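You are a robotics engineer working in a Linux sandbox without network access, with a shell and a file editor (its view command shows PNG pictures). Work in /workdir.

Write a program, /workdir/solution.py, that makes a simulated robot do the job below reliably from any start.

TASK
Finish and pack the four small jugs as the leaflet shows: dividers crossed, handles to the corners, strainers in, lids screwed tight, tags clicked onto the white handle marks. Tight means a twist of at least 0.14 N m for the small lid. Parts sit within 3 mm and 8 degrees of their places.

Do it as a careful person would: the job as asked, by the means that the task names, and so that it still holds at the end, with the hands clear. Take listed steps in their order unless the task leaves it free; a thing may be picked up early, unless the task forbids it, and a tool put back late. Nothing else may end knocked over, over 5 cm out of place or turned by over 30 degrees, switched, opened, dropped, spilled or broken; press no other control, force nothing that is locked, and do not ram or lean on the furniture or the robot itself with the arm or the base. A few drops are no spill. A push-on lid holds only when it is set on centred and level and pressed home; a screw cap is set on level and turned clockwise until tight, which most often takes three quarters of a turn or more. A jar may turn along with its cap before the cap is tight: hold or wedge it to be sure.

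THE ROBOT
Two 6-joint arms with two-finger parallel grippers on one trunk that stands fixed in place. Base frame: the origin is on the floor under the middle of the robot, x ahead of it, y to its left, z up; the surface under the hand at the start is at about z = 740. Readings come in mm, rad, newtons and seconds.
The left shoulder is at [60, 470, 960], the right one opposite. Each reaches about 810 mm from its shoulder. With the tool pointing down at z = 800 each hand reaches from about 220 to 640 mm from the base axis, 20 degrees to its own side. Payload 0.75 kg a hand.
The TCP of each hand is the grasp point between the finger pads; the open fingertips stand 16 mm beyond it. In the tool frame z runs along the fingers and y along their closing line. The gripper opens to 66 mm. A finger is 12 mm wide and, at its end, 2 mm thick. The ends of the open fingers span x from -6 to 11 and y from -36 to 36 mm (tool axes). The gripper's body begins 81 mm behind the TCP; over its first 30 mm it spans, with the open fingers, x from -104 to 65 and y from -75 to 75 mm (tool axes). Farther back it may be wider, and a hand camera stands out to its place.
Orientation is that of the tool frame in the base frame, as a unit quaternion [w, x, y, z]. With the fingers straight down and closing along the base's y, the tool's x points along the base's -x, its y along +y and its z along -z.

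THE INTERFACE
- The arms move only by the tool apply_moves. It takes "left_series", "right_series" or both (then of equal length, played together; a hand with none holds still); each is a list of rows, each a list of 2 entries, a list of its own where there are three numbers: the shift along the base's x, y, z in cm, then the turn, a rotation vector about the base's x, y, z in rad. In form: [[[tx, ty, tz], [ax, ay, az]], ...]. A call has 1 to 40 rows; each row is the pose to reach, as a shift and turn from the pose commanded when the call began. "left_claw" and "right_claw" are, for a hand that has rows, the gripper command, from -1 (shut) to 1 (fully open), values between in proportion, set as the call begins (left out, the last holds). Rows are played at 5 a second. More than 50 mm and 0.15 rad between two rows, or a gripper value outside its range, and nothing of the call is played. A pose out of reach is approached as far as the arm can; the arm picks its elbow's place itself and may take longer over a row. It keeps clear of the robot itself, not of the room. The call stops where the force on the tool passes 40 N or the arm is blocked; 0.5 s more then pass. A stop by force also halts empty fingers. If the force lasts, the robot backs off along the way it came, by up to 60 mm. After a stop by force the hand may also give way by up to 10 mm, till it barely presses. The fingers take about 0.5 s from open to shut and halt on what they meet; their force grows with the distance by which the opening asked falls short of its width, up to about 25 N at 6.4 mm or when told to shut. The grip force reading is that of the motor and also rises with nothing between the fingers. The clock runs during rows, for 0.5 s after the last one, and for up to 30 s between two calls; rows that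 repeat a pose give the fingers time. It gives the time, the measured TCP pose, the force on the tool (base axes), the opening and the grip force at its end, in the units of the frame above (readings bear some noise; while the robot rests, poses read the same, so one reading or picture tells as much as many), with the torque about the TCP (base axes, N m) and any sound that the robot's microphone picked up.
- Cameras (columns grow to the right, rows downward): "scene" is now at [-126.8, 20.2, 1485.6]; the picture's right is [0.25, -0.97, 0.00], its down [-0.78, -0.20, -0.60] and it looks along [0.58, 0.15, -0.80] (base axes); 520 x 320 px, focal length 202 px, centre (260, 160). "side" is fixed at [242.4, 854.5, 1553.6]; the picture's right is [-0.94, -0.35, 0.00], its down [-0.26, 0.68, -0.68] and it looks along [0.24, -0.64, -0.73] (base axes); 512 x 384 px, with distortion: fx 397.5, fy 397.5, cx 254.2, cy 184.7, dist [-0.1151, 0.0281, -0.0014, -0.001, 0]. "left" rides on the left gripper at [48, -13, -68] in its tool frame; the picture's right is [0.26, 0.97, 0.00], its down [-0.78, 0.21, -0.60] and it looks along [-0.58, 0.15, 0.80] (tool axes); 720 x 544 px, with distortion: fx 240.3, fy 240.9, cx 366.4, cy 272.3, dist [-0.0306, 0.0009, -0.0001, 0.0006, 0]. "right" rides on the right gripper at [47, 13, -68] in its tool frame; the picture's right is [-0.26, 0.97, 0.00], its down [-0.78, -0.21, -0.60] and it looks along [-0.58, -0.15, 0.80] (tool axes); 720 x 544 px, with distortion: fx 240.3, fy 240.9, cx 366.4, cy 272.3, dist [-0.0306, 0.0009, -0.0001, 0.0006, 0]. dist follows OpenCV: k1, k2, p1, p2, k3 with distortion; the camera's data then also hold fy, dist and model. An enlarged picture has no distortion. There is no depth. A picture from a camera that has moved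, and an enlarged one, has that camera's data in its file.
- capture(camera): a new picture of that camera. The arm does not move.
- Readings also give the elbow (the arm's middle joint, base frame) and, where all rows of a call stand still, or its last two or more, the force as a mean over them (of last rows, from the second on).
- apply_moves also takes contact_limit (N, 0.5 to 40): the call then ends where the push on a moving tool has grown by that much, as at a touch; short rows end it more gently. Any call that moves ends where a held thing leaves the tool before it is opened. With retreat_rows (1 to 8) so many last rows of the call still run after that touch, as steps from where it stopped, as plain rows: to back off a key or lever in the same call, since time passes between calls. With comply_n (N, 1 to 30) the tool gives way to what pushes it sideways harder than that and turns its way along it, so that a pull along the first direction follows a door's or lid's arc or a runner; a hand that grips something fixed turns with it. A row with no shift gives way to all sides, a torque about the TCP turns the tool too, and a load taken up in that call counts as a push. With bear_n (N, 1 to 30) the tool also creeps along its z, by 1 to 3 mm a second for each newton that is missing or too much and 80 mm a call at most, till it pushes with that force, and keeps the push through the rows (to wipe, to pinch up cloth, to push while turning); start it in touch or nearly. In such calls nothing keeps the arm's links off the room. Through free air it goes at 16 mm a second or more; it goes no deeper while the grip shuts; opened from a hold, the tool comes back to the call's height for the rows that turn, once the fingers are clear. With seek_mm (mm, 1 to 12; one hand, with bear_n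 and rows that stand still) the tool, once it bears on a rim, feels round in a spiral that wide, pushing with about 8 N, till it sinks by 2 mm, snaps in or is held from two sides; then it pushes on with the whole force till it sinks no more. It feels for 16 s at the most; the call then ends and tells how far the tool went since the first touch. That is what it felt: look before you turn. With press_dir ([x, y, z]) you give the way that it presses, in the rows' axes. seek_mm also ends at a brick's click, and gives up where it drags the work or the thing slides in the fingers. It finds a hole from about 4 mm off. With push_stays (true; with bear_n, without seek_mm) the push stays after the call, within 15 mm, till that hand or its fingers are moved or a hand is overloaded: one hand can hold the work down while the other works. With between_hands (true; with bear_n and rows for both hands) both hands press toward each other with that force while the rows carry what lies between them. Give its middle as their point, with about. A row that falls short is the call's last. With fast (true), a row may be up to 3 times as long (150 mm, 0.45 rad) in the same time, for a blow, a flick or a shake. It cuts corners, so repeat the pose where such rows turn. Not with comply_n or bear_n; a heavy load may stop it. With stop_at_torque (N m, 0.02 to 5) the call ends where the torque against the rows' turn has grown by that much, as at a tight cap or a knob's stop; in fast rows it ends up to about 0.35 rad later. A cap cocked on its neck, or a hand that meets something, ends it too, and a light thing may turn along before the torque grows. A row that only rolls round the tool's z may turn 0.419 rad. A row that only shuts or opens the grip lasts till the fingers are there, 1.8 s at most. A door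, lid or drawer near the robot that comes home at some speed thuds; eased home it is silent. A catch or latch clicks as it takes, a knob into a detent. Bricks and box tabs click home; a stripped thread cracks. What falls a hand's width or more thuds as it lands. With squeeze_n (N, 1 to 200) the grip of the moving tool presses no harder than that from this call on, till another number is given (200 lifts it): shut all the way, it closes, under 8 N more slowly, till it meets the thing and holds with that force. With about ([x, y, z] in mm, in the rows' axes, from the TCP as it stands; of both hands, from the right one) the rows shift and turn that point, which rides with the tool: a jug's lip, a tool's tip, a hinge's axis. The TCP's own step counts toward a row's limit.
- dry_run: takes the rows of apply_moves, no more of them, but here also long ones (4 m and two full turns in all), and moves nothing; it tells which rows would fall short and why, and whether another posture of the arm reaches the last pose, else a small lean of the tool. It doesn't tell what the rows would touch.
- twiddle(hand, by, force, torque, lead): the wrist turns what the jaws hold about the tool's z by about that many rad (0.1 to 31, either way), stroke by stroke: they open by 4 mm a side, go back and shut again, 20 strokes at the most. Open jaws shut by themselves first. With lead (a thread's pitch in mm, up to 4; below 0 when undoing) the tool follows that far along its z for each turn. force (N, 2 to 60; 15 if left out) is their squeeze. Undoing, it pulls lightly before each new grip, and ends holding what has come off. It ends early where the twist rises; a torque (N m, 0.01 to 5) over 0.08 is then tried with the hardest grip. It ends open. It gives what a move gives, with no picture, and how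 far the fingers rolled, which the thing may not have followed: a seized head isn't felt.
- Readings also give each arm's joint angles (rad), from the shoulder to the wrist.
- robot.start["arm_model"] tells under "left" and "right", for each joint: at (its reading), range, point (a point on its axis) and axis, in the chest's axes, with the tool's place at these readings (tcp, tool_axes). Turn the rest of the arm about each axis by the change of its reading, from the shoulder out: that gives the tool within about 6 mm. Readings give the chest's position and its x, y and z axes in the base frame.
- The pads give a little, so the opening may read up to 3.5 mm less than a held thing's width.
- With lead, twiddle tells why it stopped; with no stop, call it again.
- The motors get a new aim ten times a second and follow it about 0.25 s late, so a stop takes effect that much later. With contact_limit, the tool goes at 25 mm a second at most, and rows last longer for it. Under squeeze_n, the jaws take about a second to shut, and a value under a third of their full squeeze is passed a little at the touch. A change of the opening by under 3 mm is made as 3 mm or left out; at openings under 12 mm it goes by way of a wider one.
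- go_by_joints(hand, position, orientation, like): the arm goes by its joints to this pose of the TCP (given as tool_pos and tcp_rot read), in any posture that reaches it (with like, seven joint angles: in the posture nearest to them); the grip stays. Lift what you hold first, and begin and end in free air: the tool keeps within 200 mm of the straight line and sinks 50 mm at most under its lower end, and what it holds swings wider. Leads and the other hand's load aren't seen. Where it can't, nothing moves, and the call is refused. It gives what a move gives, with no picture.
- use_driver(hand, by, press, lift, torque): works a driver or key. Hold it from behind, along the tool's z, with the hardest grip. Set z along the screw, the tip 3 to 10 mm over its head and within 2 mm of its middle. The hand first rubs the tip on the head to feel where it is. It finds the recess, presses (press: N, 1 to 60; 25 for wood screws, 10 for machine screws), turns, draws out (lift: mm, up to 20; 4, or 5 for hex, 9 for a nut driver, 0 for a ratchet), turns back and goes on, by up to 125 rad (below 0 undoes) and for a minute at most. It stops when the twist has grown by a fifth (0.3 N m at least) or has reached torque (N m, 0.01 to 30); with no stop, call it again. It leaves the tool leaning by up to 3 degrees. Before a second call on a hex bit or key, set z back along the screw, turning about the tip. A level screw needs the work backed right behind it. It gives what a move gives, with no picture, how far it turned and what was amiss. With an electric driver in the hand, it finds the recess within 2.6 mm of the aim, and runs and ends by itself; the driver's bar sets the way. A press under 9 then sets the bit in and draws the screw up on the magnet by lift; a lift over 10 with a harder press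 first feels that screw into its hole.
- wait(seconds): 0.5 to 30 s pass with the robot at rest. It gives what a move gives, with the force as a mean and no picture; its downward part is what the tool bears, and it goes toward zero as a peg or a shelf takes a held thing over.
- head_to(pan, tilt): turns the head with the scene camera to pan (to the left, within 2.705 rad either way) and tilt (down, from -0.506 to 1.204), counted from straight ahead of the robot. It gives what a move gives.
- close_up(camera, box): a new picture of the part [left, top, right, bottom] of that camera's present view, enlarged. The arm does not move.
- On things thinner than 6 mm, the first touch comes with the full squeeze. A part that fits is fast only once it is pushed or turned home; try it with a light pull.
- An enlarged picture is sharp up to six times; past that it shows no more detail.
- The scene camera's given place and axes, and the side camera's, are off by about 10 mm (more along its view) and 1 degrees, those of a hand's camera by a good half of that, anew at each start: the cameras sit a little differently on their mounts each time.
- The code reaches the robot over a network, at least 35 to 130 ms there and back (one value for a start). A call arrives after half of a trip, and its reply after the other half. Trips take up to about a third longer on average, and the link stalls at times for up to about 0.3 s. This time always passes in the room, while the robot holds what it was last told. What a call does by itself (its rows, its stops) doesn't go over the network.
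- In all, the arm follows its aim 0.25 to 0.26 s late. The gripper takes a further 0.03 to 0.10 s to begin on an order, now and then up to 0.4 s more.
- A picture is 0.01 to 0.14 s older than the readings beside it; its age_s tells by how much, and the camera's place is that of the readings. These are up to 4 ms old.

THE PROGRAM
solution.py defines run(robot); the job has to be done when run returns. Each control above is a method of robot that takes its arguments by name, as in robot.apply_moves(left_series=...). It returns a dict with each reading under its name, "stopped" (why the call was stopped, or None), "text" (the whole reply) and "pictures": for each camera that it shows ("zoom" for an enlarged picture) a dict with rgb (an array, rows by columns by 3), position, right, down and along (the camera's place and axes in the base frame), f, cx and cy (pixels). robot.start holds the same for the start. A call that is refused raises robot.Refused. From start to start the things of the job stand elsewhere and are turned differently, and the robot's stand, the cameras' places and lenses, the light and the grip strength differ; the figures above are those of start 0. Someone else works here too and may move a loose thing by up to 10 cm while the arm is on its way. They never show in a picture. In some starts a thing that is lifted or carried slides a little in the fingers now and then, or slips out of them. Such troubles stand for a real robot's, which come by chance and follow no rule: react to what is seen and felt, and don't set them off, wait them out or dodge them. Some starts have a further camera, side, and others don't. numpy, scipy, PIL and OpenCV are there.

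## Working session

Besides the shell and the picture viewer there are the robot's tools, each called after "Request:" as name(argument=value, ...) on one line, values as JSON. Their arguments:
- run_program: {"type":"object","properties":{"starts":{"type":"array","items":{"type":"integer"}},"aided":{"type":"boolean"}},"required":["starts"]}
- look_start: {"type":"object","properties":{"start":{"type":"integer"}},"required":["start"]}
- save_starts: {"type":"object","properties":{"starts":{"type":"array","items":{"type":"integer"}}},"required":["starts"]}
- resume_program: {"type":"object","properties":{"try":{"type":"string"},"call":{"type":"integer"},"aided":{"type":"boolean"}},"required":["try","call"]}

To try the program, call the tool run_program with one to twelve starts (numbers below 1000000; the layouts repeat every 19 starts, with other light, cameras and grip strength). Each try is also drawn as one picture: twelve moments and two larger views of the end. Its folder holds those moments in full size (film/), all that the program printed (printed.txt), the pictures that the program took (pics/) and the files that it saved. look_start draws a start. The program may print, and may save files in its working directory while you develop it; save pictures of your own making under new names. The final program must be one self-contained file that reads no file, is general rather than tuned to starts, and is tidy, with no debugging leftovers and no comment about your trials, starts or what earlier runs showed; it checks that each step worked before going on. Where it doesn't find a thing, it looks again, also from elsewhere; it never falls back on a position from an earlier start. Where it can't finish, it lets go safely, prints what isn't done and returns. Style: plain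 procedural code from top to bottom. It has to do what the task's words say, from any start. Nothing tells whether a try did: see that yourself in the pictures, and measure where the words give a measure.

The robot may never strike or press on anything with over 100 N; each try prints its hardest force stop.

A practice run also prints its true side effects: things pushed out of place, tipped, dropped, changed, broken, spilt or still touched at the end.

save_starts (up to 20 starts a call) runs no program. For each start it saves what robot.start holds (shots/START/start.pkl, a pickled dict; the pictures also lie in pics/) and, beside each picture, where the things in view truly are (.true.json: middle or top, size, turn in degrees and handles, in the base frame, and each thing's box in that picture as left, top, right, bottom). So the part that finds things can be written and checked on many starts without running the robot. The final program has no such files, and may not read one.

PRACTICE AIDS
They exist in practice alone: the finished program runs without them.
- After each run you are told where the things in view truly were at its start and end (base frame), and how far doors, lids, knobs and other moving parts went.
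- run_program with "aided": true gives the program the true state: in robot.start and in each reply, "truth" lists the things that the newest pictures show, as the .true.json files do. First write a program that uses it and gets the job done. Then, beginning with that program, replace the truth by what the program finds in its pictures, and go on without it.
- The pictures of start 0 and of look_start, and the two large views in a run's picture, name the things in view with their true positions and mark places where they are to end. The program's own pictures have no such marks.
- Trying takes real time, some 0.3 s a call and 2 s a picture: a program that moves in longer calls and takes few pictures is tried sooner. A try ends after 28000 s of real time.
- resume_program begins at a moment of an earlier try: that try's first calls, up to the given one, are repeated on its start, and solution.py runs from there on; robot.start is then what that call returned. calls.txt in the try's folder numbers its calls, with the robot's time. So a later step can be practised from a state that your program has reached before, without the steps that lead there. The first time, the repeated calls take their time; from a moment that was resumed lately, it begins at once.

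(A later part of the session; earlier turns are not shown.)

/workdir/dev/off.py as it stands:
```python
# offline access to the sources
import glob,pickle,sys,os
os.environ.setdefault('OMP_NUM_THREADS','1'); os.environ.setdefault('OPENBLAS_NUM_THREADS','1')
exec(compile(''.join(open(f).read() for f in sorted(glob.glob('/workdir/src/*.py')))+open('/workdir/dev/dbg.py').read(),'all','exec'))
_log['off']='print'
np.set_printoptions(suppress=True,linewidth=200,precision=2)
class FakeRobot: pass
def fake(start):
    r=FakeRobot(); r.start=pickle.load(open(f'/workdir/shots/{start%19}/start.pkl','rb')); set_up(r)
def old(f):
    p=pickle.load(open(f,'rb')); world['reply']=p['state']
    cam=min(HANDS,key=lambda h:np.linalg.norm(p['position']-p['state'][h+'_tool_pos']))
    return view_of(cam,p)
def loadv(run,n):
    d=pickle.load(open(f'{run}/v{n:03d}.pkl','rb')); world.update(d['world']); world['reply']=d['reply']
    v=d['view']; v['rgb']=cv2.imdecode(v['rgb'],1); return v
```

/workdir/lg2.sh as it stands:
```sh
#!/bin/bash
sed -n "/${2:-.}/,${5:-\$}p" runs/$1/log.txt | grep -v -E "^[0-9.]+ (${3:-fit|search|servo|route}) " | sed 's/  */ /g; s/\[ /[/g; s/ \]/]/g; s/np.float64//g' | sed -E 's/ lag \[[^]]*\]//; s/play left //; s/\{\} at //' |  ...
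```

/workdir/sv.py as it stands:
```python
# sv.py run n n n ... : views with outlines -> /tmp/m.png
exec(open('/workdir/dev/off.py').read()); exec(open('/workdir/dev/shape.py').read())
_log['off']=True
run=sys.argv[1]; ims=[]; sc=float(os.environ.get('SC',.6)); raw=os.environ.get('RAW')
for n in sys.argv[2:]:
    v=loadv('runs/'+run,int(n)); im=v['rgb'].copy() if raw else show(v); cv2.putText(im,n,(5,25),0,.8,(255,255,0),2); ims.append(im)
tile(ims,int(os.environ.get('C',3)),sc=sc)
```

View /tmp/m.png

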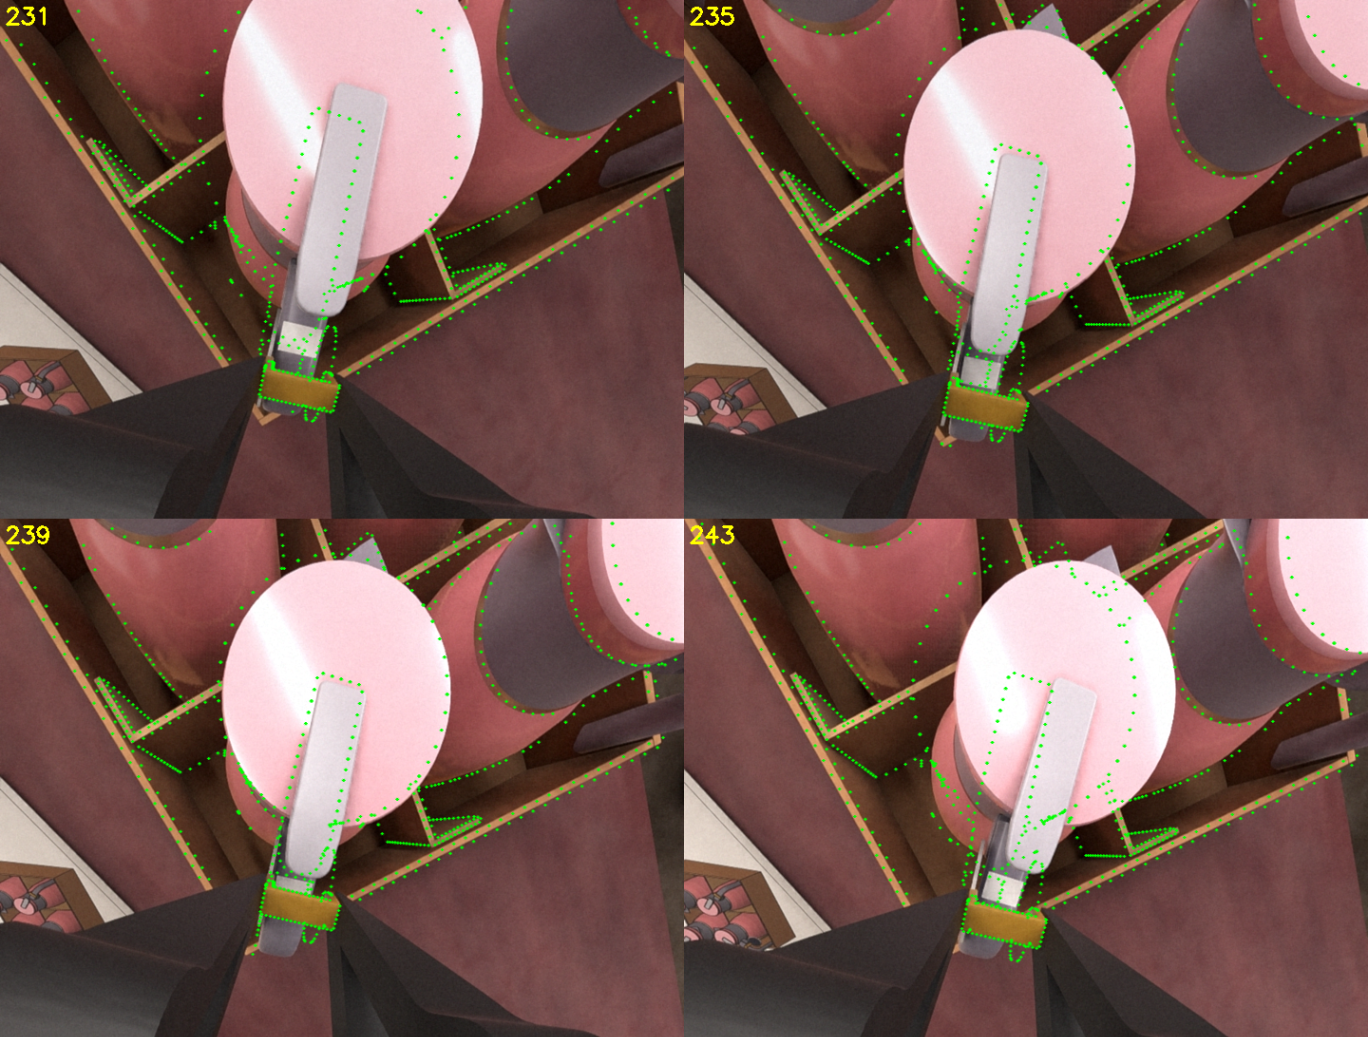

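```bash
cd /workdir && SC=0.62 C=3 python sv.py 059_start54 216 217 218 219 220 221 223 224 225
```

```text
(no output)
```

View /tmp/m.png

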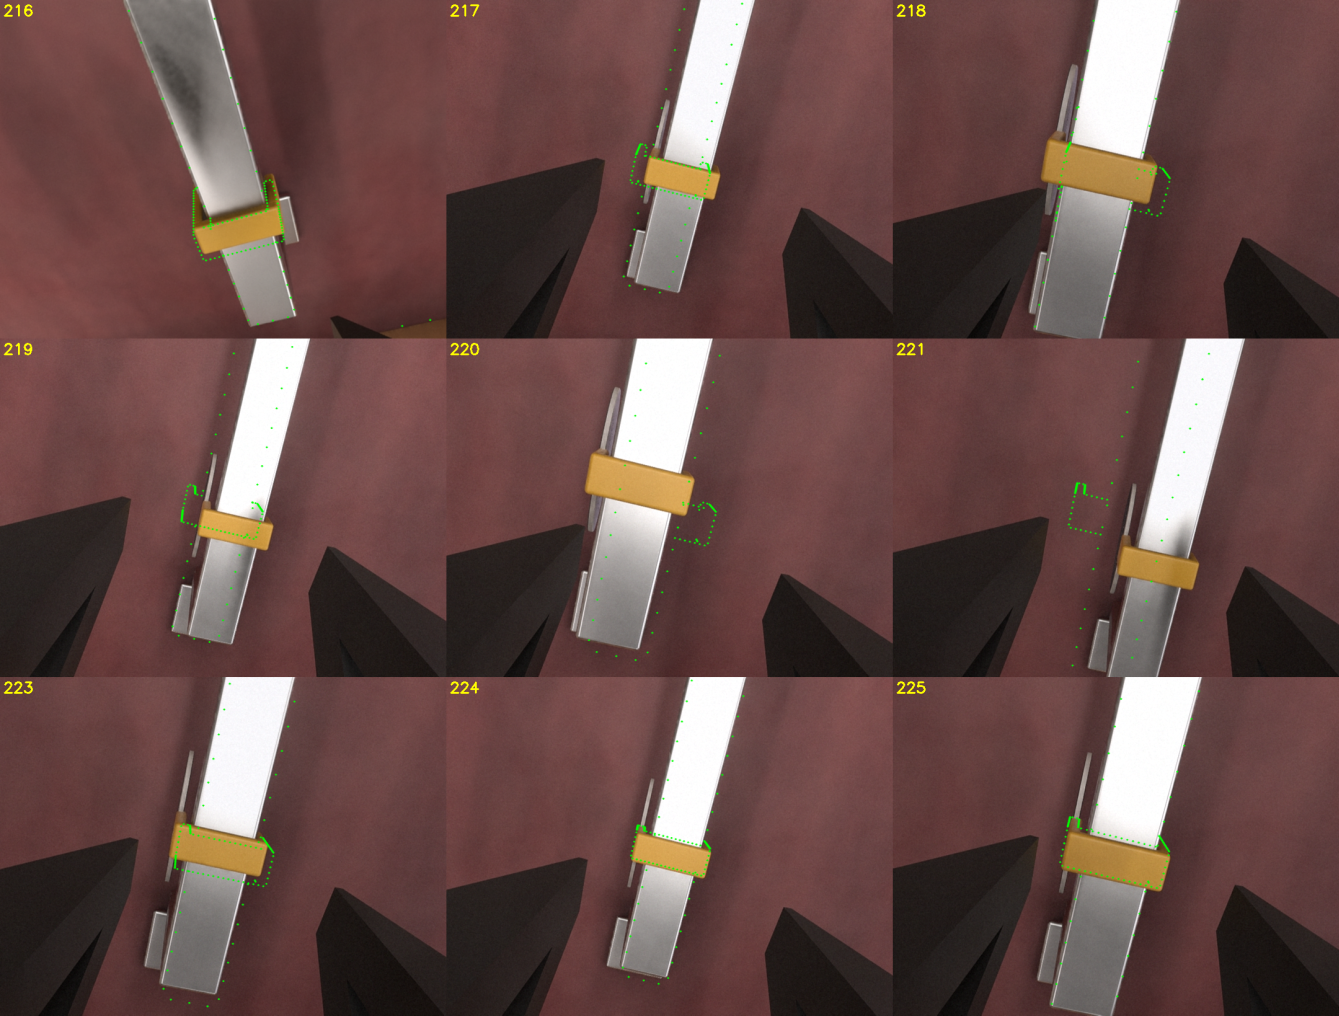

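```bash
cd /workdir && ./lg2.sh 059_start47 'STEP 19' 'fit|search|servo|route|play|view' 200 | head -90
```

```text
1518.5 STEP 19 tag 3 real 1244 cpu 154 MB 471
1518.5 PLAN tag [466.99 -128.61 811.02] inf
1523.9 PICK right tag 6.53 [-6.6 0. 5.59] lean 16.00 yaw -0.00
1528.5 match tag [466.78 -128.44 810.69] -90.77 0.01 by [-0.21 0.17 -0.32 0.01 0.01 0.07] found 0.95 0.95
1530.2 match tag [466.87 -128.39 810.] -90.70 0.03 by [0.09 0.05 -0.69 0.01 -0.03 0.07] found 0.90 0.90
1535.2 AT tag [0.13 -0.47 0.15 -0.28 0.18 0.01]
1547.8 hold tag pose [479.17 -14.4 886.3] 88.87 tilt 2.56 found 0.86
1547.8 match rail [467.27 -100.92 807.5] -90.71 0.02 by [-0.39 -0.56 0. 0.02 0.01 0.03] found 0.96 0.96
1552.6 hold tag pose [475.44 -13.55 838.62] 89.21 tilt 0.19 found 0.86
1552.6 match rail [467.57 -100.05 807.5] -90.72 0.01 by [0.3 0.87 0. 0. 0.01 -0.] found 0.95 0.95
1556.7 PUSH [12. 12. -2.6] [-1.05 -0.68 15.56] False
1558.2 PUSH [-9. -9.2 0.5] [-0.07 0.19 13.13] False
1559.2 PUSH [1.2 0.6 2.8] [1.1 -1.87 12.] False
1560.3 PUSH [3.6 2.8 2.5] [0.41 0.5 8.91] False
1561.3 PUSH [-1.6 -1.8 2.3] [-0.36 0.15 4.36] False
1562.4 PUSH [-8.6 -8.3 4.2] [-1.19 0.1 0.48] False
1563.5 PUSH [0.5 0. 6.6] [2.42 -0.92 0.26] False
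1564.5 PUSH [1.6 1.9 10.9] [2.73 -1.04 0.11] False
1570.6 match tag [469.45 -9.26 810.85] 88.68 0.02 by [0.27 -0.04 0.85 0. -0.02 -0.46] found 0.79 0.79
1575.4 PICK left tag 6.74 [0.02 -0. 7.48] lean 16.00 yaw -0.00
1581.3 match tag [469.36 -9.99 808.81] 88.14 0.01 by [-0.09 -0.73 -2.04 -0. -0.01 -0.54] found 0.76 0.76
1583.2 match tag [468.89 -9.18 808.24] 87.71 0.01 by [-0.48 0.81 -0.57 0. -0.01 -0.42] found 0.97 0.97
1586.3 AT tag [-4.77 4.1 -11.03 1.22 1.14 -0.5]
1594.1 AT tag [0.89 1.38 -1.17 0.07 -0.14 0.06]
1609.1 hold tag pose [545.08 318.88 983.59] -138.17 tilt 1.25 found 0.92
1609.1 match jug [510.8 274.09 746.94] -137.55 0.01 by [0.05 -0.12 -0.24 0.01 -0.01 -0.23] found 0.91 0.91
1613.9 hold tag pose [549.67 317.6 948.39] -137.47 tilt 0.26 found 0.94
1613.9 match jug [510.34 274.14 746.67] -137.89 0.01 by [-0.45 0.06 -0.28 0. 0.01 -0.34] found 0.94 0.94
1619.2 PUSH [1. -0.2 2.9] [0.45 -0.37 13.13] False
1620.3 PUSH [-0.2 -0.3 2.8] [0.39 0.63 9.9] False
1621.3 PUSH [0.2 0.3 1.9] [0.96 -0.04 5.82] False
1622.4 PUSH [-1.2 0.6 1.6] [1.09 -0.09 1.37] False
1623.4 PUSH [0.8 -0.1 2.5] [0.44 1.16 -1.79] False
1624.5 PUSH [6.3 -2.7 10.3] [-2.04 1.07 -2.83] False
1629.3 PUSH [3.3 -1.2 1.] [-0.19 1.03 0.63] False
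1630.3 PUSH [-5.9 2.8 0.8] [0.83 0.55 0.3] False
1631.4 PUSH [-6.1 2.1 5.2] [-0.1 0.84 -0.1] False
1632.4 PUSH [-5. 2.5 6.5] [-0.61 1.04 -0.25] False
1633.5 PUSH [-2.4 1.3 10.5] [-1.23 1.31 -0.19] False
1634.7 PUSH [-4.1 0.9 10.5] [-0.8 0.46 -0.24] False
1635.7 PUSH [2.2 -1.1 18.2] [-1.9 0.41 -0.32] False
1636.8 PUSH [4.6 -2. 20.4] [-1.94 0.32 -0.28] False
1638.0 PUSH [-4.2 2.8 24.3] [-2.17 0.18 -0.19] False
1645.4 hold tag pose [548.03 314.76 950.16] -137.90 tilt 0.40 found 0.97
1645.4 match jug [511.55 273.89 746.51] -139.13 0.00 by [1.2 -0.25 -0.15 0. -0. -1.25] found 0.93 0.93
1652.0 PUSH [7.6 -3.7 6.2] [-0.26 0.3 20.17] False
1653.0 PUSH [6. -1.8 8.6] [-0.31 0.34 20.38] False
1657.6 hold tag pose [550.78 315.32 951.55] -138.99 tilt 0.73 found 0.97
1657.6 match jug [512.08 273.69 746.55] -140.00 0.00 by [0.53 -0.2 0.04 0. -0. -0.87] found 0.93 0.93
1662.3 PUSH [-6.3 2.8 -0.6] [0.81 -0.59 17.09] False
1663.4 PUSH [-4.3 0.5 1.1] [0.41 0.24 12.4] False
1664.4 PUSH [-6.8 3.5 -1.1] [0.22 0.61 8.68] False
1665.5 PUSH [7.1 -3.6 0.8] [0.38 0.37 4.5] False
1666.5 PUSH [8.7 -3.9 -0.8] [0.21 -0.75 -1.11] False
1667.6 PUSH [8.9 -3.1 1.8] [0.32 0.16 -2.75] False
1668.8 PUSH [-9.2 3.9 4.7] [-1.01 0.76 -2.57] False
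1669.9 PUSH [-6.2 3.1 8.3] [-1.71 0.98 -2.83] False
1677.2 PUSH [-2.9 3. 6.7] [-0.88 0.15 0.2] False
1678.2 PUSH [2.8 -0.5 12.6] [-0.93 0.28 0.04] False
1679.3 PUSH [2.6 0.2 14.6] [-1.04 0.15 -0.06] False
1680.5 PUSH [-9.2 3.6 19.4] [-1.28 0.38 -0.11] False
1681.6 PUSH [-4.2 2.3 22.2] [-1.45 0.31 -0.16] False
1687.6 hold tag pose [550.5 308.9 946.19] -131.47 tilt 27.52 found 0.68
1687.6 match jug [512.08 273.69 746.55] -140.00 0.00 by [0. 0. 0. 0. 0. 0.] found 0.00 0.37
1687.6 TROUBLE the tag or the jug is not to be seen
1700.4 hold tag pose [559.97 122.69 976.02] 129.48 tilt 9.94 found 0.64
1700.4 match jug [506.39 165.67 746.06] 133.18 0.02 by [-0.78 -0.43 -0.38 0. -0.02 1.05] found 0.71 0.72
1705.8 hold tag pose [549.93 128.89 948.7] 132.87 tilt 0.39 found 0.69
1705.8 match jug [506.4 165.46 746.] 133.79 0.02 by [0.01 -0.21 -0.06 0.01 -0.01 0.61] found 0.74 0.74
1713.5 PUSH [3.5 -4.9 10.4] [0.39 0.85 21.43] False
1717.2 hold tag pose [536.78 136.59 942.04] 137.60 tilt 5.15 found 0.90
1717.2 match jug [506.53 168.86 746.17] 132.73 0.04 by [0.13 3.39 0.16 -0.04 -0. -1.07] found 0.61 0.63
1725.5 PUSH [4.9 -3.5 10.4] [1.17 -0.01 21.95] False
1729.0 hold tag pose [545.82 131.54 940.4] 132.68 tilt 0.86 found 0.81
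1729.0 match jug [515.74 170.24 749.73] 125.21 0.03 by [9.22 1.39 3.56 0.02 0.01 -7.52] found 0.69 0.69
1737.1 PUSH [1.9 -1.3 2.4] [0.27 0.98 10.57] False
1738.2 PUSH [3.5 -2.8 6.8] [-1.1 0.91 9.24] False
1739.2 PUSH [-5. 1.7 4.9] [-1.1 0.94 9.15] False
1740.3 PUSH [3.5 -2.9 9.6] [-2. 0.64 8.73] False
1745.5 hold tag pose [554.18 126.47 954.95] 121.08 tilt 2.10 found 0.91
1745.5 match jug [507.63 173.73 745.33] 120.54 0.03 by [-8.11 3.49 -4.39 -0.02 -0.03 -4.67] found 0.56 0.41
1751.5 PUSH [9.5 -5. -0.8] [0.61 0.6 14.76] False
1752.8 PUSH [-6.3 2.6 0.3] [-1.25 0.44 14.73] False
1753.8 PUSH [-3.2 1.9 0.8] [-0.95 -0.04 13.69] False
1754.9 PUSH [-6. 2.5 1.2] [-0.72 0.11 11.13] False
1756.0 PUSH [-6.9 3.5 3.4] [-0.95 1.06 9.69] False
1757.0 PUSH [-7.1 3.3 6.] [-1.7 1.01 9.47] False
1758.1 PUSH [7.9 -4.1 3.8] [0.87 0.65 2.37] False
1759.2 PUSH [6.3 -2.7 6.4] [-0.48 0.47 2.86] False
1760.4 PUSH [-7.6 3.3 9.7] [-0.36 0.21 3.1] False
```

```bash
cd /workdir && cat dev/t_push.py; python dev/t_push.py runs/059_start47 runs/059_start39 runs/059_start45 runs/059_start52 runs/059_start55 | cut -c1-330
```

```text
import re,sys,glob,numpy as np
def nums(s): return [float(x) for x in re.findall(r'-?\d+\.?\d*',s)]
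for run in sys.argv[1:]:
    L=open(run+'/log.txt').read().split('\n'); on=False; pick=hold=jug=None; P=[]
    def flush():
        global P
        if P:
            snap=[i for i,p in enumerate(P) if p[2]]
            k=snap[0] if snap else len(P)-1
            print(run[5:],'jug %4.0f'%jug[0],'f%.2f'%jug[1],'pick',pick,'tilt %.1f'%hold,'gap',g,'n',k+1,'F %.0f'%max(p[0][2] for p in P[:k+1]),'at',P[k-1][1].round(1),'SNAP' if snap else 'none')
        P=[]
    for l in L:
        if ' STEP ' in l: flush(); on=' tag ' in l; hard=False
        if not on: continue
        if 'PICK left tag' in l: n=nums(l.split('tag')[1]); pick=(n[1],n[4],n[5])
        if 'hold tag' in l: hold=nums(l.split('tilt')[1])[0]
        if 'match jug' in l: n=nums(l.split('jug')[1]); jug=(n[3],n[-2]) if not hard else jug
        if "'squeeze_n': 200" in l and 'play left' in l: hard=True; g=nums(l.split('gap')[1])[:2]
        if ' PUSH ' in l and hard:
            n=nums(l.split('PUSH')[1]); P.append((np.array(n[:3]),np.array(n[3:6]),'True' in l))
    flush()
059_start47 jug  -47 f0.64 pick (-6.6, 16.0, -0.0) tilt 0.2 gap [20.2, 31.5] n 5 F 19 at [ 1.   1.  -0.5] SNAP
059_start47 jug   42 f0.80 pick (-0.02, 16.0, 180.0) tilt 0.3 gap [20.2, 31.5] n 5 F 15 at [-0.4 -0.  -0.6] SNAP
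059_start47 jug -138 f0.94 pick (0.02, 16.0, -0.0) tilt 0.5 gap [20.5, 32.2] n 133 F 25 at [-2.3  1.4  0.1] none
059_start39 jug  -51 f0.71 pick (-6.6, 16.0, -0.0) tilt 0.2 gap [20.5, 31.2] n 3 F 14 at [ 1.6  1.4 -0.2] SNAP
059_start39 jug   45 f0.83 pick (6.6, 16.0, 180.0) tilt 0.2 gap [20.2, 31.2] n 6 F 17 at [-0.6 -1.3 -0.2] SNAP
059_start39 jug -140 f0.78 pick (6.6, 16.0, 180.0) tilt 2.0 gap [20.5, 31.4] n 5 F 14 at [-0.8  0.1 -0. ] SNAP
059_start39 jug  134 f0.87 pick (0.02, 16.0, -0.0) tilt 1.6 gap [20.5, 31.7] n 8 F 15 at [-0.4  0.1 -0. ] SNAP
059_start45 jug  -46 f0.74 pick (-0.02, 16.0, 180.0) tilt 0.2 gap [20.2, 32.0] n 5 F 18 at [ 1.3  0.7 -1. ] SNAP
059_start45 jug   41 f0.72 pick (-0.02, 16.0, 180.0) tilt 0.0 gap [20.2, 31.1] n 4 F 14 at [-0.4 -1.1 -0.5] SNAP
059_start45 jug  133 f0.81 pick (0.02, 16.0, -0.0) tilt 0.2 gap [20.2, 31.6] n 9 F 16 at [-1.   0.2 -0.7] SNAP
059_start45 jug -136 f0.90 pick (0.02, 16.0, -0.0) tilt 0.6 gap [20.2, 31.7] n 1 F 3 at [-2.   1.2  1. ] SNAP
059_start52 jug   44 f0.78 pick (-6.6, 16.0, -0.0) tilt 0.1 gap [20.3, 31.7] n 5 F 15 at [-0.9 -0.8 -0.3] SNAP
059_start52 jug  -46 f0.66 pick (-6.6, 16.0, -0.0) tilt 0.1 gap [20.3, 31.8] n 4 F 14 at [ 0.7  1.2 -0.2] SNAP
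059_start52 jug -139 f0.71 pick (6.6, 16.0, 180.0) tilt 1.0 gap [20.3, 31.5] n 7 F 22 at [-1.4  0.1 -0.4] SNAP
059_start52 jug  133 f0.87 pick (0.02, 16.0, -0.0) tilt 0.1 gap [20.3, 31.5] n 8 F 15 at [-0.8  0.2 -0.1] SNAP
059_start55 jug -135 f0.64 pick (-0.02, 16.0, 180.0) tilt 1.4 gap [20.5, 27.1] n 7 F 13 at [-1.   0.1 -0.8] SNAP
059_start55 jug  -44 f0.68 pick (-0.02, 16.0, 180.0) tilt 1.0 gap [20.5, 27.5] n 4 F 15 at [ 1.   0.6 -0.5] SNAP
059_start55 jug   46 f0.84 pick (0.02, 16.0, -0.0) tilt 0.8 gap [20.5, 27.1] n 5 F 12 at [-0.2 -1.  -0. ] SNAP
059_start55 jug  129 f0.78 pick (0.02, 16.0, -0.0) tilt 0.5 gap [20.5, 27.0] n 8 F 14 at [-1.4  0.1 -0.6] SNAP
```

```bash
cd /workdir && awk '$1>1613 && $1<1690' runs/059_start47/log.txt | grep -E "play|view|grip" | sed 's/  */ /g; s/\[ /[/g; s/ \]/]/g; s/np.float64//g; s/play left//' | sed -E 's/ lag \[[^]]*\]//' | cut -c1-170 | head -80
```

```text
1613.9  2 {} at [547.39 315.11 956.47] F [-0.5, 0.5, 2.2] M [-0.01, 0.16, 0.04] gap 20.80 12.80 
1613.9 view 235 left
1613.9 view 236 left
1615.9  3 {} at [547.29 308.64 948.99] F [0.0, -1.2, 2.7] M [0.12, 0.14, 0.01] gap 20.80 13.10 
1616.9  2 {} at [547.45 307.32 945.2] F [0.7, 0.7, 3.0] M [0.05, 0.15, 0.01] gap 20.80 12.80 
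1618.0  2 {} at [546.54 306.45 942.93] F [1.1, -0.4, 1.7] M [0.11, 0.13, 0.05] gap 20.80 13.30 
1618.0 view 237 left
1619.2  2 {} at [545.85 305.9 939.79] F [1.0, -0.2, 2.9] M [0.02, 0.15, 0.06] gap 20.80 13.30 
1620.3  2 {} at [546.5 305.23 936.55] F [-0.2, -0.3, 2.8] M [-0.01, 0.15, 0.08] gap 20.80 13.20 
1621.3  2 {} at [545.64 305.33 932.47] F [0.2, 0.3, 1.9] M [0.0, 0.15, 0.07] gap 20.80 12.50 
1622.4  2 {} at [545.57 305.26 928.03] F [-1.2, 0.6, 1.6] M [0.1, 0.1, -0.01] gap 20.80 12.70 
1623.4  2 {} at [546.86 304.79 924.87] F [0.8, -0.1, 2.5] M [0.1, 0.12, 0.04] gap 20.80 13.30 
1624.5  2 {} at [548.51 306.52 923.79] F [6.3, -2.7, 10.3] M [0.03, 0.15, 0.09] gap 20.80 12.80 
1625.7  3 {} at [548.01 305.95 923.96] F [4.3, -2.1, 1.8] M [0.04, -0.1, -0.07] gap 20.80 12.80 
1627.2  4 {'squeeze_n': 200, 'left_claw': (-1.0)} at [547.86 305.73 924.11] F [4.2, -1.7, 2.3] M [0.08, -0.05, -0.03] gap 20.50 31.60 
1628.2  2 {} at [545.87 305. 924.21] F [-3.1, 0.5, -0.8] M [-0.03, -0.19, -0.05] gap 20.50 31.50 
1629.3  2 {} at [546.89 305.61 924.75] F [3.3, -1.2, 1.0] M [0.02, 0.13, 0.08] gap 20.50 31.70 
1630.3  2 {} at [545.86 305.3 924.44] F [-5.9, 2.8, 0.8] M [0.0, -0.2, -0.05] gap 20.20 31.50 
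1631.4  2 {} at [546.73 305.67 924.02] F [-6.1, 2.1, 5.2] M [-0.06, 0.07, 0.02] gap 20.20 31.80 
1632.4  2 {} at [547.24 305.87 923.88] F [-5.0, 2.5, 6.5] M [-0.02, -0.2, -0.04] gap 20.20 31.20 
1633.5  2 {} at [547.9 306.08 923.94] F [-2.4, 1.3, 10.5] M [-0.02, -0.01, 0.0] gap 20.20 31.50 
1634.7  2 {} at [547.04 306.41 923.9] F [-4.1, 0.9, 10.5] M [-0.04, -0.25, -0.08] gap 20.20 31.40 
1635.7  2 {} at [547.78 307.21 923.81] F [2.2, -1.1, 18.2] M [-0.07, 0.01, 0.04] gap 20.20 31.60 
1636.8  2 {} at [547.72 307.32 923.85] F [4.6, -2.0, 20.4] M [-0.05, 0.15, 0.05] gap 20.20 32.20 
1638.0  3 {} at [547.79 307.57 923.93] F [-4.2, 2.8, 24.3] M [-0.1, -0.04, 0.01] gap 20.20 31.60 
1639.9  6 {} at [547.22 306.21 923.94] F [6.3, -3.7, 1.7] M [0.06, -0.07, -0.06] gap 20.20 31.30 
1641.4  4 {'squeeze_n': 14.0, 'left_claw': (-1.0)} at [546.86 305.82 924.15] F [6.4, -2.8, 1.3] M [0.04, -0.09, -0.01] gap 20.80 14.40 
1641.4 view 238 left
1643.0  4 {} at [546.31 305.39 950.32] F [1.5, -0.1, -4.1] M [-0.05, -0.16, -0.06] gap 20.80 14.40 
1644.3  3 {} at [544.72 309.04 957.58] F [1.3, -1.0, -3.3] M [0.01, -0.16, -0.06] gap 20.80 14.30 
1645.4  2 {} at [545.28 312.37 958.29] F [1.9, -1.1, -3.2] M [-0.07, -0.05, -0.03] gap 20.80 14.60 
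1645.4 view 239 left
1645.4 view 240 left
1647.6  4 {} at [547. 306.95 953.71] F [-7.6, 3.0, -0.1] M [0.07, 0.14, 0.05] gap 20.80 14.60 
1648.7  2 {} at [548.93 304.94 949.1] F [-1.5, 2.7, 3.2] M [0.05, 0.24, 0.04] gap 20.80 14.20 
1649.7  2 {} at [548.48 304.47 948.16] F [-1.3, 0.4, 3.1] M [-0.01, -0.06, -0.03] gap 20.80 14.10 
1650.8  2 {} at [547.22 303.49 947.41] F [-5.9, 2.6, -0.4] M [-0.02, -0.16, -0.04] gap 20.80 14.10 
1650.8 view 241 left
1652.0  2 {} at [547.22 303.38 947.1] F [7.6, -3.7, 6.2] M [0.0, 0.18, 0.01] gap 20.80 14.60 
1653.0  2 {} at [547.2 303.43 947.3] F [6.0, -1.8, 8.6] M [0.18, 0.18, 0.02] gap 20.80 14.40 
1654.1  2 {} at [546.91 303.54 947.38] F [0.2, 0.8, 3.2] M [-0.05, -0.15, -0.09] gap 20.80 14.70 
1654.1 view 242 left
1655.3  2 {} at [545.35 302.69 947.31] F [-2.0, 1.1, -2.9] M [-0.1, -0.03, -0.01] gap 20.80 14.60 
1656.5  3 {} at [546.01 306.82 958.1] F [3.3, -1.6, -2.1] M [0.14, 0.11, 0.0] gap 20.80 14.40 
1657.6  2 {} at [547.89 313.11 959.48] F [0.7, 0.6, -4.6] M [0.04, -0.15, -0.04] gap 20.80 14.20 
1657.6 view 243 left
1657.6 view 244 left
1659.8  3 {} at [547.7 305.81 952.46] F [9.7, -3.1, 0.8] M [0.03, 0.14, 0.07] gap 20.80 14.00 
1660.8  2 {} at [548.09 305.27 948.11] F [7.4, -3.6, 1.3] M [0.0, 0.19, 0.05] gap 20.80 15.10 
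1660.8 view 245 left
1662.3  3 {} at [546.68 305.1 943.86] F [-6.3, 2.8, -0.6] M [0.0, -0.12, -0.05] gap 20.80 14.30 
1663.4  2 {} at [547.54 304.67 939.16] F [-4.3, 0.5, 1.1] M [0.01, 0.14, 0.06] gap 20.80 14.20 
1664.4  2 {} at [547.97 304.48 935.45] F [-6.8, 3.5, -1.1] M [0.04, -0.11, -0.01] gap 20.80 13.90 
1665.5  2 {} at [547.68 304.61 931.28] F [7.1, -3.6, 0.8] M [0.09, 0.14, 0.06] gap 20.80 14.80 
1666.5  2 {} at [547.04 305.58 925.65] F [8.7, -3.9, -0.8] M [-0.04, 0.18, 0.05] gap 20.80 14.40 
1667.6  2 {} at [547.45 304.87 924.] F [8.9, -3.1, 1.8] M [0.03, 0.14, 0.04] gap 20.80 14.60 
1668.8  3 {} at [548.87 305.21 924.17] F [-9.2, 3.9, 4.7] M [-0.13, -0.07, -0.01] gap 20.80 14.40 
1669.9  2 {} at [549.6 305.46 923.91] F [-6.2, 3.1, 8.3] M [0.01, -0.1, -0.05] gap 20.80 14.30 
1671.0  2 {} at [549.79 305.57 923.9] F [1.1, -0.2, 7.1] M [0.0, 0.14, 0.02] gap 20.80 14.10 
1672.4  4 {'squeeze_n': 200, 'left_claw': (-1.0)} at [549.79 305.57 923.9] F [1.6, 0.1, 6.5] M [0.01, 0.12, 0.04] gap 20.50 31.70 
1673.7  3 {} at [549.36 305.41 924.08] F [5.5, -1.3, 2.9] M [-0.04, 0.03, 0.03] gap 20.50 32.00 
1674.8  2 {} at [547.95 304.92 924.17] F [2.6, -0.3, 0.5] M [0.0, -0.16, -0.04] gap 20.50 31.60 
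1675.9  2 {} at [547.54 303.99 924.13] F [3.2, -0.7, -1.2] M [0.02, -0.16, -0.03] gap 20.50 31.50 
1677.2  3 {} at [548.24 303.73 924.1] F [-2.9, 3.0, 6.7] M [-0.13, -0.1, -0.02] gap 20.50 31.40 
1678.2  2 {} at [548.36 303.66 923.94] F [2.8, -0.5, 12.6] M [0.16, 0.17, 0.0] gap 20.50 31.60 
1679.3  2 {} at [548.34 303.86 923.84] F [2.6, 0.2, 14.6] M [0.18, -0.05, -0.01] gap 20.50 32.00 
1680.5  3 {} at [548.71 303.82 923.8] F [-9.2, 3.6, 19.4] M [0.01, -0.12, -0.03] gap 20.50 30.70 
1681.6  2 {} at [548.8 304.01 923.76] F [-4.2, 2.3, 22.2] M [0.17, 0.09, 0.03] gap 20.50 32.10 
1683.0  4 {} at [548.2 303.41 923.95] F [6.6, -2.4, 8.8] M [0.0, 0.14, 0.06] gap 20.50 31.50 
1684.5  4 {'squeeze_n': 14.0, 'left_claw': (-1.0)} at [548.5 303.5 923.86] F [6.0, -2.7, 7.3] M [0.02, 0.13, 0.06] gap 20.80 14.40 
1684.5 view 246 left
1686.2  4 {} at [546.62 301.62 940.95] F [1.3, 0.3, -5.2] M [-0.02, -0.18, -0.05] gap 20.80 14.70 
1687.6  4 {} at [546.28 305.92 953.25] F [0.6, -1.9, -7.8] M [0.03, -0.13, -0.06] gap 20.80 14.70 
1687.6 view 247 left
1687.6 view 248 left
```

```bash
cd /workdir && cat src/10_arm.py; SC=0.62 C=3 RAW=1 python sv.py 059_start47 236 237 238 241 242 245 246 247 248
```

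```text
"""Packs four small jugs into their display carton as the leaflet shows.

Lengths are in mm, poses are 4 x 4 matrices in the base frame, and angles are in
degrees except for joint angles, which are in rad.
"""
import itertools

import cv2
import numpy as np
from scipy.spatial import ConvexHull, cKDTree
from scipy.spatial.transform import Rotation

TABLE = 740.0
HANDS = ("left", "right")
UP = np.array([0.0, 0.0, 1.0])

# Everything that is known at present: the robot, its last reply, the arms and the things.
world = {}


class Trouble(Exception):
    """A step did not work."""


# ---------------------------------------------------------------- poses

def shift(x=0.0, y=0.0, z=0.0):
    pose = np.eye(4)
    pose[:3, 3] = x, y, z
    return pose


def turn(axis, degrees):
    """A turn about the axis "x", "y" or "z"."""
    i, j = {"x": (1, 2), "y": (2, 0), "z": (0, 1)}[axis]
    c, s = np.cos(np.radians(degrees)), np.sin(np.radians(degrees))
    pose = np.eye(4)
    pose[i, i], pose[i, j], pose[j, i], pose[j, j] = c, -s, s, c
    return pose


def twist(six):
    """The pose of a shift (mm) and a rotation vector (degrees)."""
    pose = shift(*six[:3])
    pose[:3, :3] = cv2.Rodrigues(np.radians(np.asarray(six[3:], float)))[0]
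    return pose


def untwist(pose):
    return np.r_[pose[:3, 3], np.degrees(Rotation.from_matrix(pose[:3, :3]).as_rotvec())]


def inverse(pose):
    back = np.eye(4)
    back[:3, :3] = pose[:3, :3].T
    back[:3, 3] = -pose[:3, :3].T @ pose[:3, 3]
    return back


def carry(pose, points):
    return np.asarray(points, float) @ pose[:3, :3].T + pose[:3, 3]


def nudged(pose, six):
    """The pose shifted and turned about its own origin, along the base's axes."""
    out = pose.copy()
    out[:3, :3] = twist(six)[:3, :3] @ pose[:3, :3]
    out[:3, 3] += six[:3]
    return out


def between(start, end):
    """The nudge that takes one pose to another."""
    angle = Rotation.from_matrix(end[:3, :3] @ start[:3, :3].T).as_rotvec()
    return np.r_[end[:3, 3] - start[:3, 3], np.degrees(angle)]


def standing(x, y, z, yaw):
    return shift(x, y, z) @ turn("z", yaw)


def yaw_of(pose):
    return np.degrees(np.arctan2(pose[1, 0], pose[0, 0]))


def tilt_of(pose):
    return np.degrees(np.arccos(min(1.0, abs(pose[2, 2]))))


def wrapped(degrees, period=360.0):
    return (degrees + period / 2) % period - period / 2


def unit(vectors):
    return vectors / np.sqrt(np.einsum("...i,...i", vectors, vectors) + 1e-18)[..., None]


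def pointing(point, yaw, lean=0.0, toward=0.0):
    """A tool pose: fingers down, turned by yaw, then leaning toward a compass heading."""
    return (shift(*point) @ turn("z", toward) @ turn("y", -lean) @ turn("z", yaw - toward)
            @ turn("y", 180))


# ---------------------------------------------------------------- kinematics

UPPER_ARM = np.array([59.6, 0.0, 300.0])
FOREARM, HAND_LENGTH = 300.0, 199.7
JOINT_SIGNS = {"left": np.array([-1, 1, 1, -1, 1, -1]), "right": np.ones(6)}
CAMERA_SEAT = {"left": (47.55, -12.55, -67.5), "right": (47.55, 12.55, -67.5)}
JOINT_LOW = np.radians([-170, -100, 27, -100, 12, -170])
JOINT_HIGH = np.radians([170, 67, 170, 100, 122, 170])


def chain(hand, joints):
    """A point on each joint's axis, the axes, and the tool's pose."""
    links = (None, None, UPPER_ARM, (0, 0, FOREARM), None, None)
    frame = shift(*world[hand]["shoulder"])
    points, axes = [], []
    for axis, link, angle in zip("zyyzyz", links, np.degrees(joints)):
        if link is not None:
            frame = frame @ shift(*link)
        frame = frame @ turn(axis, angle)
        points.append(frame[:3, 3])
        axes.append(frame[:3, "xyz".index(axis)])
    return np.array(points), np.array(axes), frame @ shift(z=HAND_LENGTH)


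def jacobian(hand, joints, point):
    """Shift of a point that rides on the tool, and the tool's turn (rad), for each joint."""
    points, axes, _ = chain(hand, joints)
    return np.r_[np.cross(axes, point - points).T, axes.T]


def joints_for(hand, pose):
    """The joint angles of a tool pose; out of reach, the arm is stretched toward it."""
    wrist = pose[:3, 3] - HAND_LENGTH * pose[:3, 2] - world[hand]["shoulder"]
    upper, crank = np.linalg.norm(UPPER_ARM), np.arctan2(UPPER_ARM[0], UPPER_ARM[2])
    cosine = (wrist @ wrist - upper ** 2 - FOREARM ** 2) / (2 * upper * FOREARM)
    bend = np.arccos(np.clip(cosine, -1, 1))
    heading = np.arctan2(wrist[1], wrist[0])
    lift = (np.arctan2(np.hypot(*wrist[:2]), wrist[2])
            - np.arctan2(FOREARM * np.sin(bend), upper + FOREARM * np.cos(bend)))
    rest = (turn("z", np.degrees(heading)) @ turn("y", np.degrees(lift + bend))).T @ pose
    return np.array([heading, lift - crank, bend + crank, np.arctan2(rest[1, 2], rest[0, 2]),
                     np.arccos(np.clip(rest[2, 2], -1, 1)), np.arctan2(rest[2, 1], -rest[2, 0])])


def leeway(hand, pose):
    """How far (degrees) the tightest joint is from its limit; below zero, out of reach."""
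    joints = joints_for(hand, pose)
    return np.degrees(min((joints - JOINT_LOW).min(), (JOINT_HIGH - joints).min()))


def bearing(hand, point):
    away = np.asarray(point[:2]) - world[hand]["shoulder"][:2]
    return np.degrees(np.arctan2(away[1], away[0]))


def read_pose(hand):
    reply = world["reply"]
    pose = shift(*reply[hand + "_tool_pos"])
    pose[:3, :3] = Rotation.from_quat(np.roll(reply[hand + "_tcp_rot"], -1)).as_matrix()
    return pose


def read_joints(hand):
    """The joint readings, blended with the finer reading of the tool's place."""
    joints = np.array(world["reply"][hand + "_joint angles"])[[0, 1, 3, 4, 5, 6]] * JOINT_SIGNS[hand]
    pose = chain(hand, joints)[2]
    miss = between(pose, read_pose(hand))
    weight = np.array([4, 4, 4, 800, 800, 800])
    slope = jacobian(hand, joints, pose[:3, 3]) * weight[:, None]
    pull = slope.T @ (np.r_[miss[:3], np.radians(miss[3:])] * weight)
    return joints + np.linalg.solve(slope.T @ slope + 1e6 * np.eye(6), pull)


def joints_now(hand):
    return read_joints(hand) + world[hand]["zero"]


def tool(hand):
    """Where the tool truly is."""
    return chain(hand, joints_now(hand))[2]


def gap(hand):
    return world["reply"][hand + "_finger_gap"]


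def force(hand):
    return np.array(world["reply"][hand + "_ft_force"])


def set_up(robot):
    world.clear()
    world.update(robot=robot, reply=robot.start, things=[], snapped=False)
    for hand in HANDS:
        shoulder = np.add(robot.start["arm_model"][hand]["point"][1], robot.start["chest position"])
        arm = world[hand] = {"shoulder": np.round(shoulder), "zero": np.zeros(6), "bias": np.zeros(6),
                             "way": np.zeros(6), "held": None, "aim": read_pose(hand)}
        camera = given_pose(robot.start["pictures"][hand])
        arm["mount"] = inverse(tool(hand)) @ camera
        arm["mount"][:3, 3] = CAMERA_SEAT[hand]
        arm["given mount"], arm["lens"] = arm["mount"], lens_of(robot.start["pictures"][hand])
        arm["given offset"] = shift(*(carry(tool(hand), CAMERA_SEAT[hand]) - camera[:3, 3]))


# ---------------------------------------------------------------- motion

def friction(hand, joints):
    """The middle and half width (rad) of the band in which each joint rests off its command."""
    points, axes, pose = chain(hand, joints)
    out = np.cross(axes[1], UP)
    masses = 0.83 * points[2] + 0.57 * points[3] + 0.6 * carry(pose, (-15, 0, -90))
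    load = 9.81e-3 * (masses - 2.0 * points[1]) @ out
    middle = np.radians([0, 0.18 * load, 0.3, 0, 0.1, 0]) + world[hand]["bias"]
    return middle, np.radians([0.09, 0.05 + 0.11 * abs(load), 0.35, 0.1, 0.1, 0.05])


def command(hand, joints, way):
    """The commanded pose that brings the joints to these angles; way: where in its band each one is."""
    middle, half = friction(hand, joints)
    return chain(hand, joints - world[hand]["zero"] - middle + half * way)[2]


def learn(hand, moved):
    """Sets the friction bands to what the readings show; moved: each joint's last move."""
    arm = world[hand]
    middle, half = friction(hand, joints_now(hand))
    lag = read_joints(hand) - joints_for(hand, arm["aim"])
    arm["way"] = np.where(np.abs(moved) > np.radians(0.12), np.sign(moved), np.clip((middle - lag) / half, -1, 1))
    arm["bias"] += lag - middle + half * arm["way"]


def play(hand, aims, **options):
    """Sends commanded poses to the robot as rows; gives the reason if the arm did not get there."""
    arm = world[hand]
    rows = []
    for aim in aims:
        step = between(arm["aim"], aim)
        rows.append([list(step[:3] / 10), list(np.radians(step[3:]))])
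    if "claw" in options:
        options[hand + "_claw"] = options.pop("claw")
    world["reply"] = world["robot"].apply_moves(**{hand + "_series": rows}, **options)
    arm["aim"] = aims[-1]
    world["snapped"] = world["snapped"] or "snap" in world["reply"]["text"]
    if arm["held"]:
        relocate(arm["held"], tool(hand) @ arm["held"]["grasp"])
    trace("play", hand, len(rows), options)  # DBG
    stopped, lag = world["reply"]["stopped"], between(arm["aim"], read_pose(hand))
    if not stopped and (np.linalg.norm(lag[:3]) > 45 or np.linalg.norm(lag[3:]) > 10):
        stopped = "it fell short"
    if stopped:
        arm["aim"] = read_pose(hand)
        arm["way"], arm["bias"] = np.zeros(6), np.zeros(6)
    return stopped


def drive(hand, aims, **options):
    """Plays commanded poses in calls of allowed rows; gives the reason if it was stopped."""
    last, rows = world[hand]["aim"], []
    for aim in aims:
        step = between(last, aim)
        count = int(max(np.linalg.norm(step[:3]) / 48, np.linalg.norm(step[3:]) / 8.3)) + 1
        rows += [nudged(last, step * k / count) for k in range(1, count + 1)]
        last = aim
    for _ in range(len(rows)):
        far = [np.linalg.norm(between(world[hand]["aim"], row)[3:]) > 160 for row in rows[:40]]
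        count = far.index(True) if any(far) else len(far)
        stopped = play(hand, rows[:count], **options)
        rows = rows[count:]
        if stopped or not rows:
            return stopped


def follow(hand, poses, **options):
    """Takes the tool through free air along poses, with commands that make up for weight and friction."""
    last, way, aims = joints_now(hand), world[hand]["way"], []
    run = np.zeros(6)
    for pose in poses:
        joints = joints_for(hand, pose)
        if joints[2] < np.radians(18):
            raise Trouble("a place is out of the %s hand's reach" % hand)
        run = np.where((joints - last) * run >= 0, run, 0) + joints - last
        way = np.clip(way + (joints - last) / np.radians(0.25), -1, 1)
        aims.append(command(hand, joints, way))
        last = joints
    stopped = drive(hand, aims + aims[-1:], **options)
    if stopped:
        raise Trouble("the %s arm was stopped: %s" % (hand, stopped))
    learn(hand, run * (np.abs(run) > np.radians(0.7)))


def line(start, end, step=25.0):
    """Tool poses along the straight way between two poses."""
    way = between(start, end)
    count = int(max(np.linalg.norm(way[:3]) / step, np.linalg.norm(way[3:]) / min(7, step / 2))) + 1
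    return [nudged(start, way * k / count) for k in range(1, count + 1)]


def arc(hand, start, end):
    """Tool poses between two poses: the wrist goes straight, and the tool turns about the vertical."""
    joints = np.degrees(joints_for(hand, end) - joints_for(hand, start))
    whole = end[:3, :3] @ start[:3, :3].T
    yaw = np.degrees(np.arctan2(whole[1, 0] - whole[0, 1], whole[0, 0] + whole[1, 1]))
    yaw = joints[0] - joints[5] + wrapped(yaw - joints[0] + joints[5])
    lean = between(start, turn("z", -yaw) @ end)[3:]
    first, last = (carry(pose, (0, 0, -HAND_LENGTH)) for pose in (start, end))
    count = int(max(np.linalg.norm(last - first) / 30, (abs(yaw) + np.linalg.norm(lean)) / 7)) + 1
    poses = []
    for share in np.linspace(0, 1, count + 1)[1:]:
        pose = turn("z", share * yaw) @ nudged(start, np.r_[0, 0, 0, share * lean])
        pose[:3, 3] = first + share * (last - first) + HAND_LENGTH * pose[:3, 2]
        poses.append(pose)
    return poses


def go(hand, pose, step=25.0, **options):
    follow(hand, line(tool(hand), pose, step), **options)


def servo(hand, pose, point=(0, 0, 0), level=5.0):
    """One fine step toward a pose.

    The wrist stands in for small reversals of the shoulder and elbow, if the level is then off by no more than so many mm.
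    """
    arm, joints = world[hand], joints_now(hand)
    change = exact = joints_for(hand, pose) - joints
    if np.abs(change).max() > np.radians(40) or np.linalg.norm((pose - tool(hand))[:3, 3]) > 80:
        raise Trouble("the %s hand is not where it has to be" % hand)
    slope = jacobian(hand, joints, carry(pose, point)) * np.array([1, 1, 0.25, 50, 50, 50])[:, None]
    free, wanted = np.ones(6, bool), slope @ change
    for _ in range(2):
        free &= ~((change * arm["way"] < 0) & (np.abs(change) < np.radians([0, 0.7, 0.9, 0, 0, 0])))
        change = np.zeros(6)
        change[free] = np.linalg.lstsq(slope[:, free], wanted, rcond=None)[0]
    if abs(slope[2] @ (change - exact)) > 0.25 * level:
        change = exact
    change *= np.abs(change) > np.radians(0.02)
    way = np.where(change * arm["way"] < 0.4 * np.abs(change), 0.4 * np.sign(change), arm["way"])
    aim = command(hand, joints + change, way)
    stopped = drive(hand, line(arm["aim"], aim, 8) + [aim])
    if stopped:
        raise Trouble("the %s arm was stopped: %s" % (hand, stopped))
    if np.linalg.norm(force(hand)) > 32:
        arm["way"], arm["bias"] = np.zeros(6), np.zeros(6)
        drive(hand, [command(hand, joints_now(hand), arm["way"])])
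        raise Trouble("the %s hand presses on something" % hand)
    learn(hand, joints_now(hand) - joints)
    miss = between(tool(hand) @ shift(*point), pose @ shift(*point))  # DBG
    trace("servo", "miss", miss, "asked", np.degrees(change), "got", np.degrees(joints_now(hand) - joints), "way", arm["way"])  # DBG


def settle(hand, pose, within=0.7, point=(0, 0, 0), tries=8, level=4.0):
    """Corrects the arm till a point of the tool is within so many mm, sideways and in level, of where the pose has it."""
    for _ in range(tries):
        now = tool(hand) @ shift(*point)
        miss = between(now, pose @ shift(*point))
        if np.hypot(*miss[:2]) < within and abs(miss[2]) < level and np.linalg.norm(miss[3:]) < 1.5:
            return True
        if force(hand)[2] > 12:
            break
        share = 0.7 if np.hypot(*miss[:2]) < 2.5 else 0.9
        servo(hand, nudged(now, share * miss) @ shift(*-np.array(point)), point, 0.9 * level)
    return False


def grip(hand, opening, **options):
    """Sets the fingers to an opening (mm) while the arm holds still."""
    play(hand, [world[hand]["aim"]] * 4, claw=np.clip(opening / 33 - 1, -1, 1), **options)
    return gap(hand)
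```

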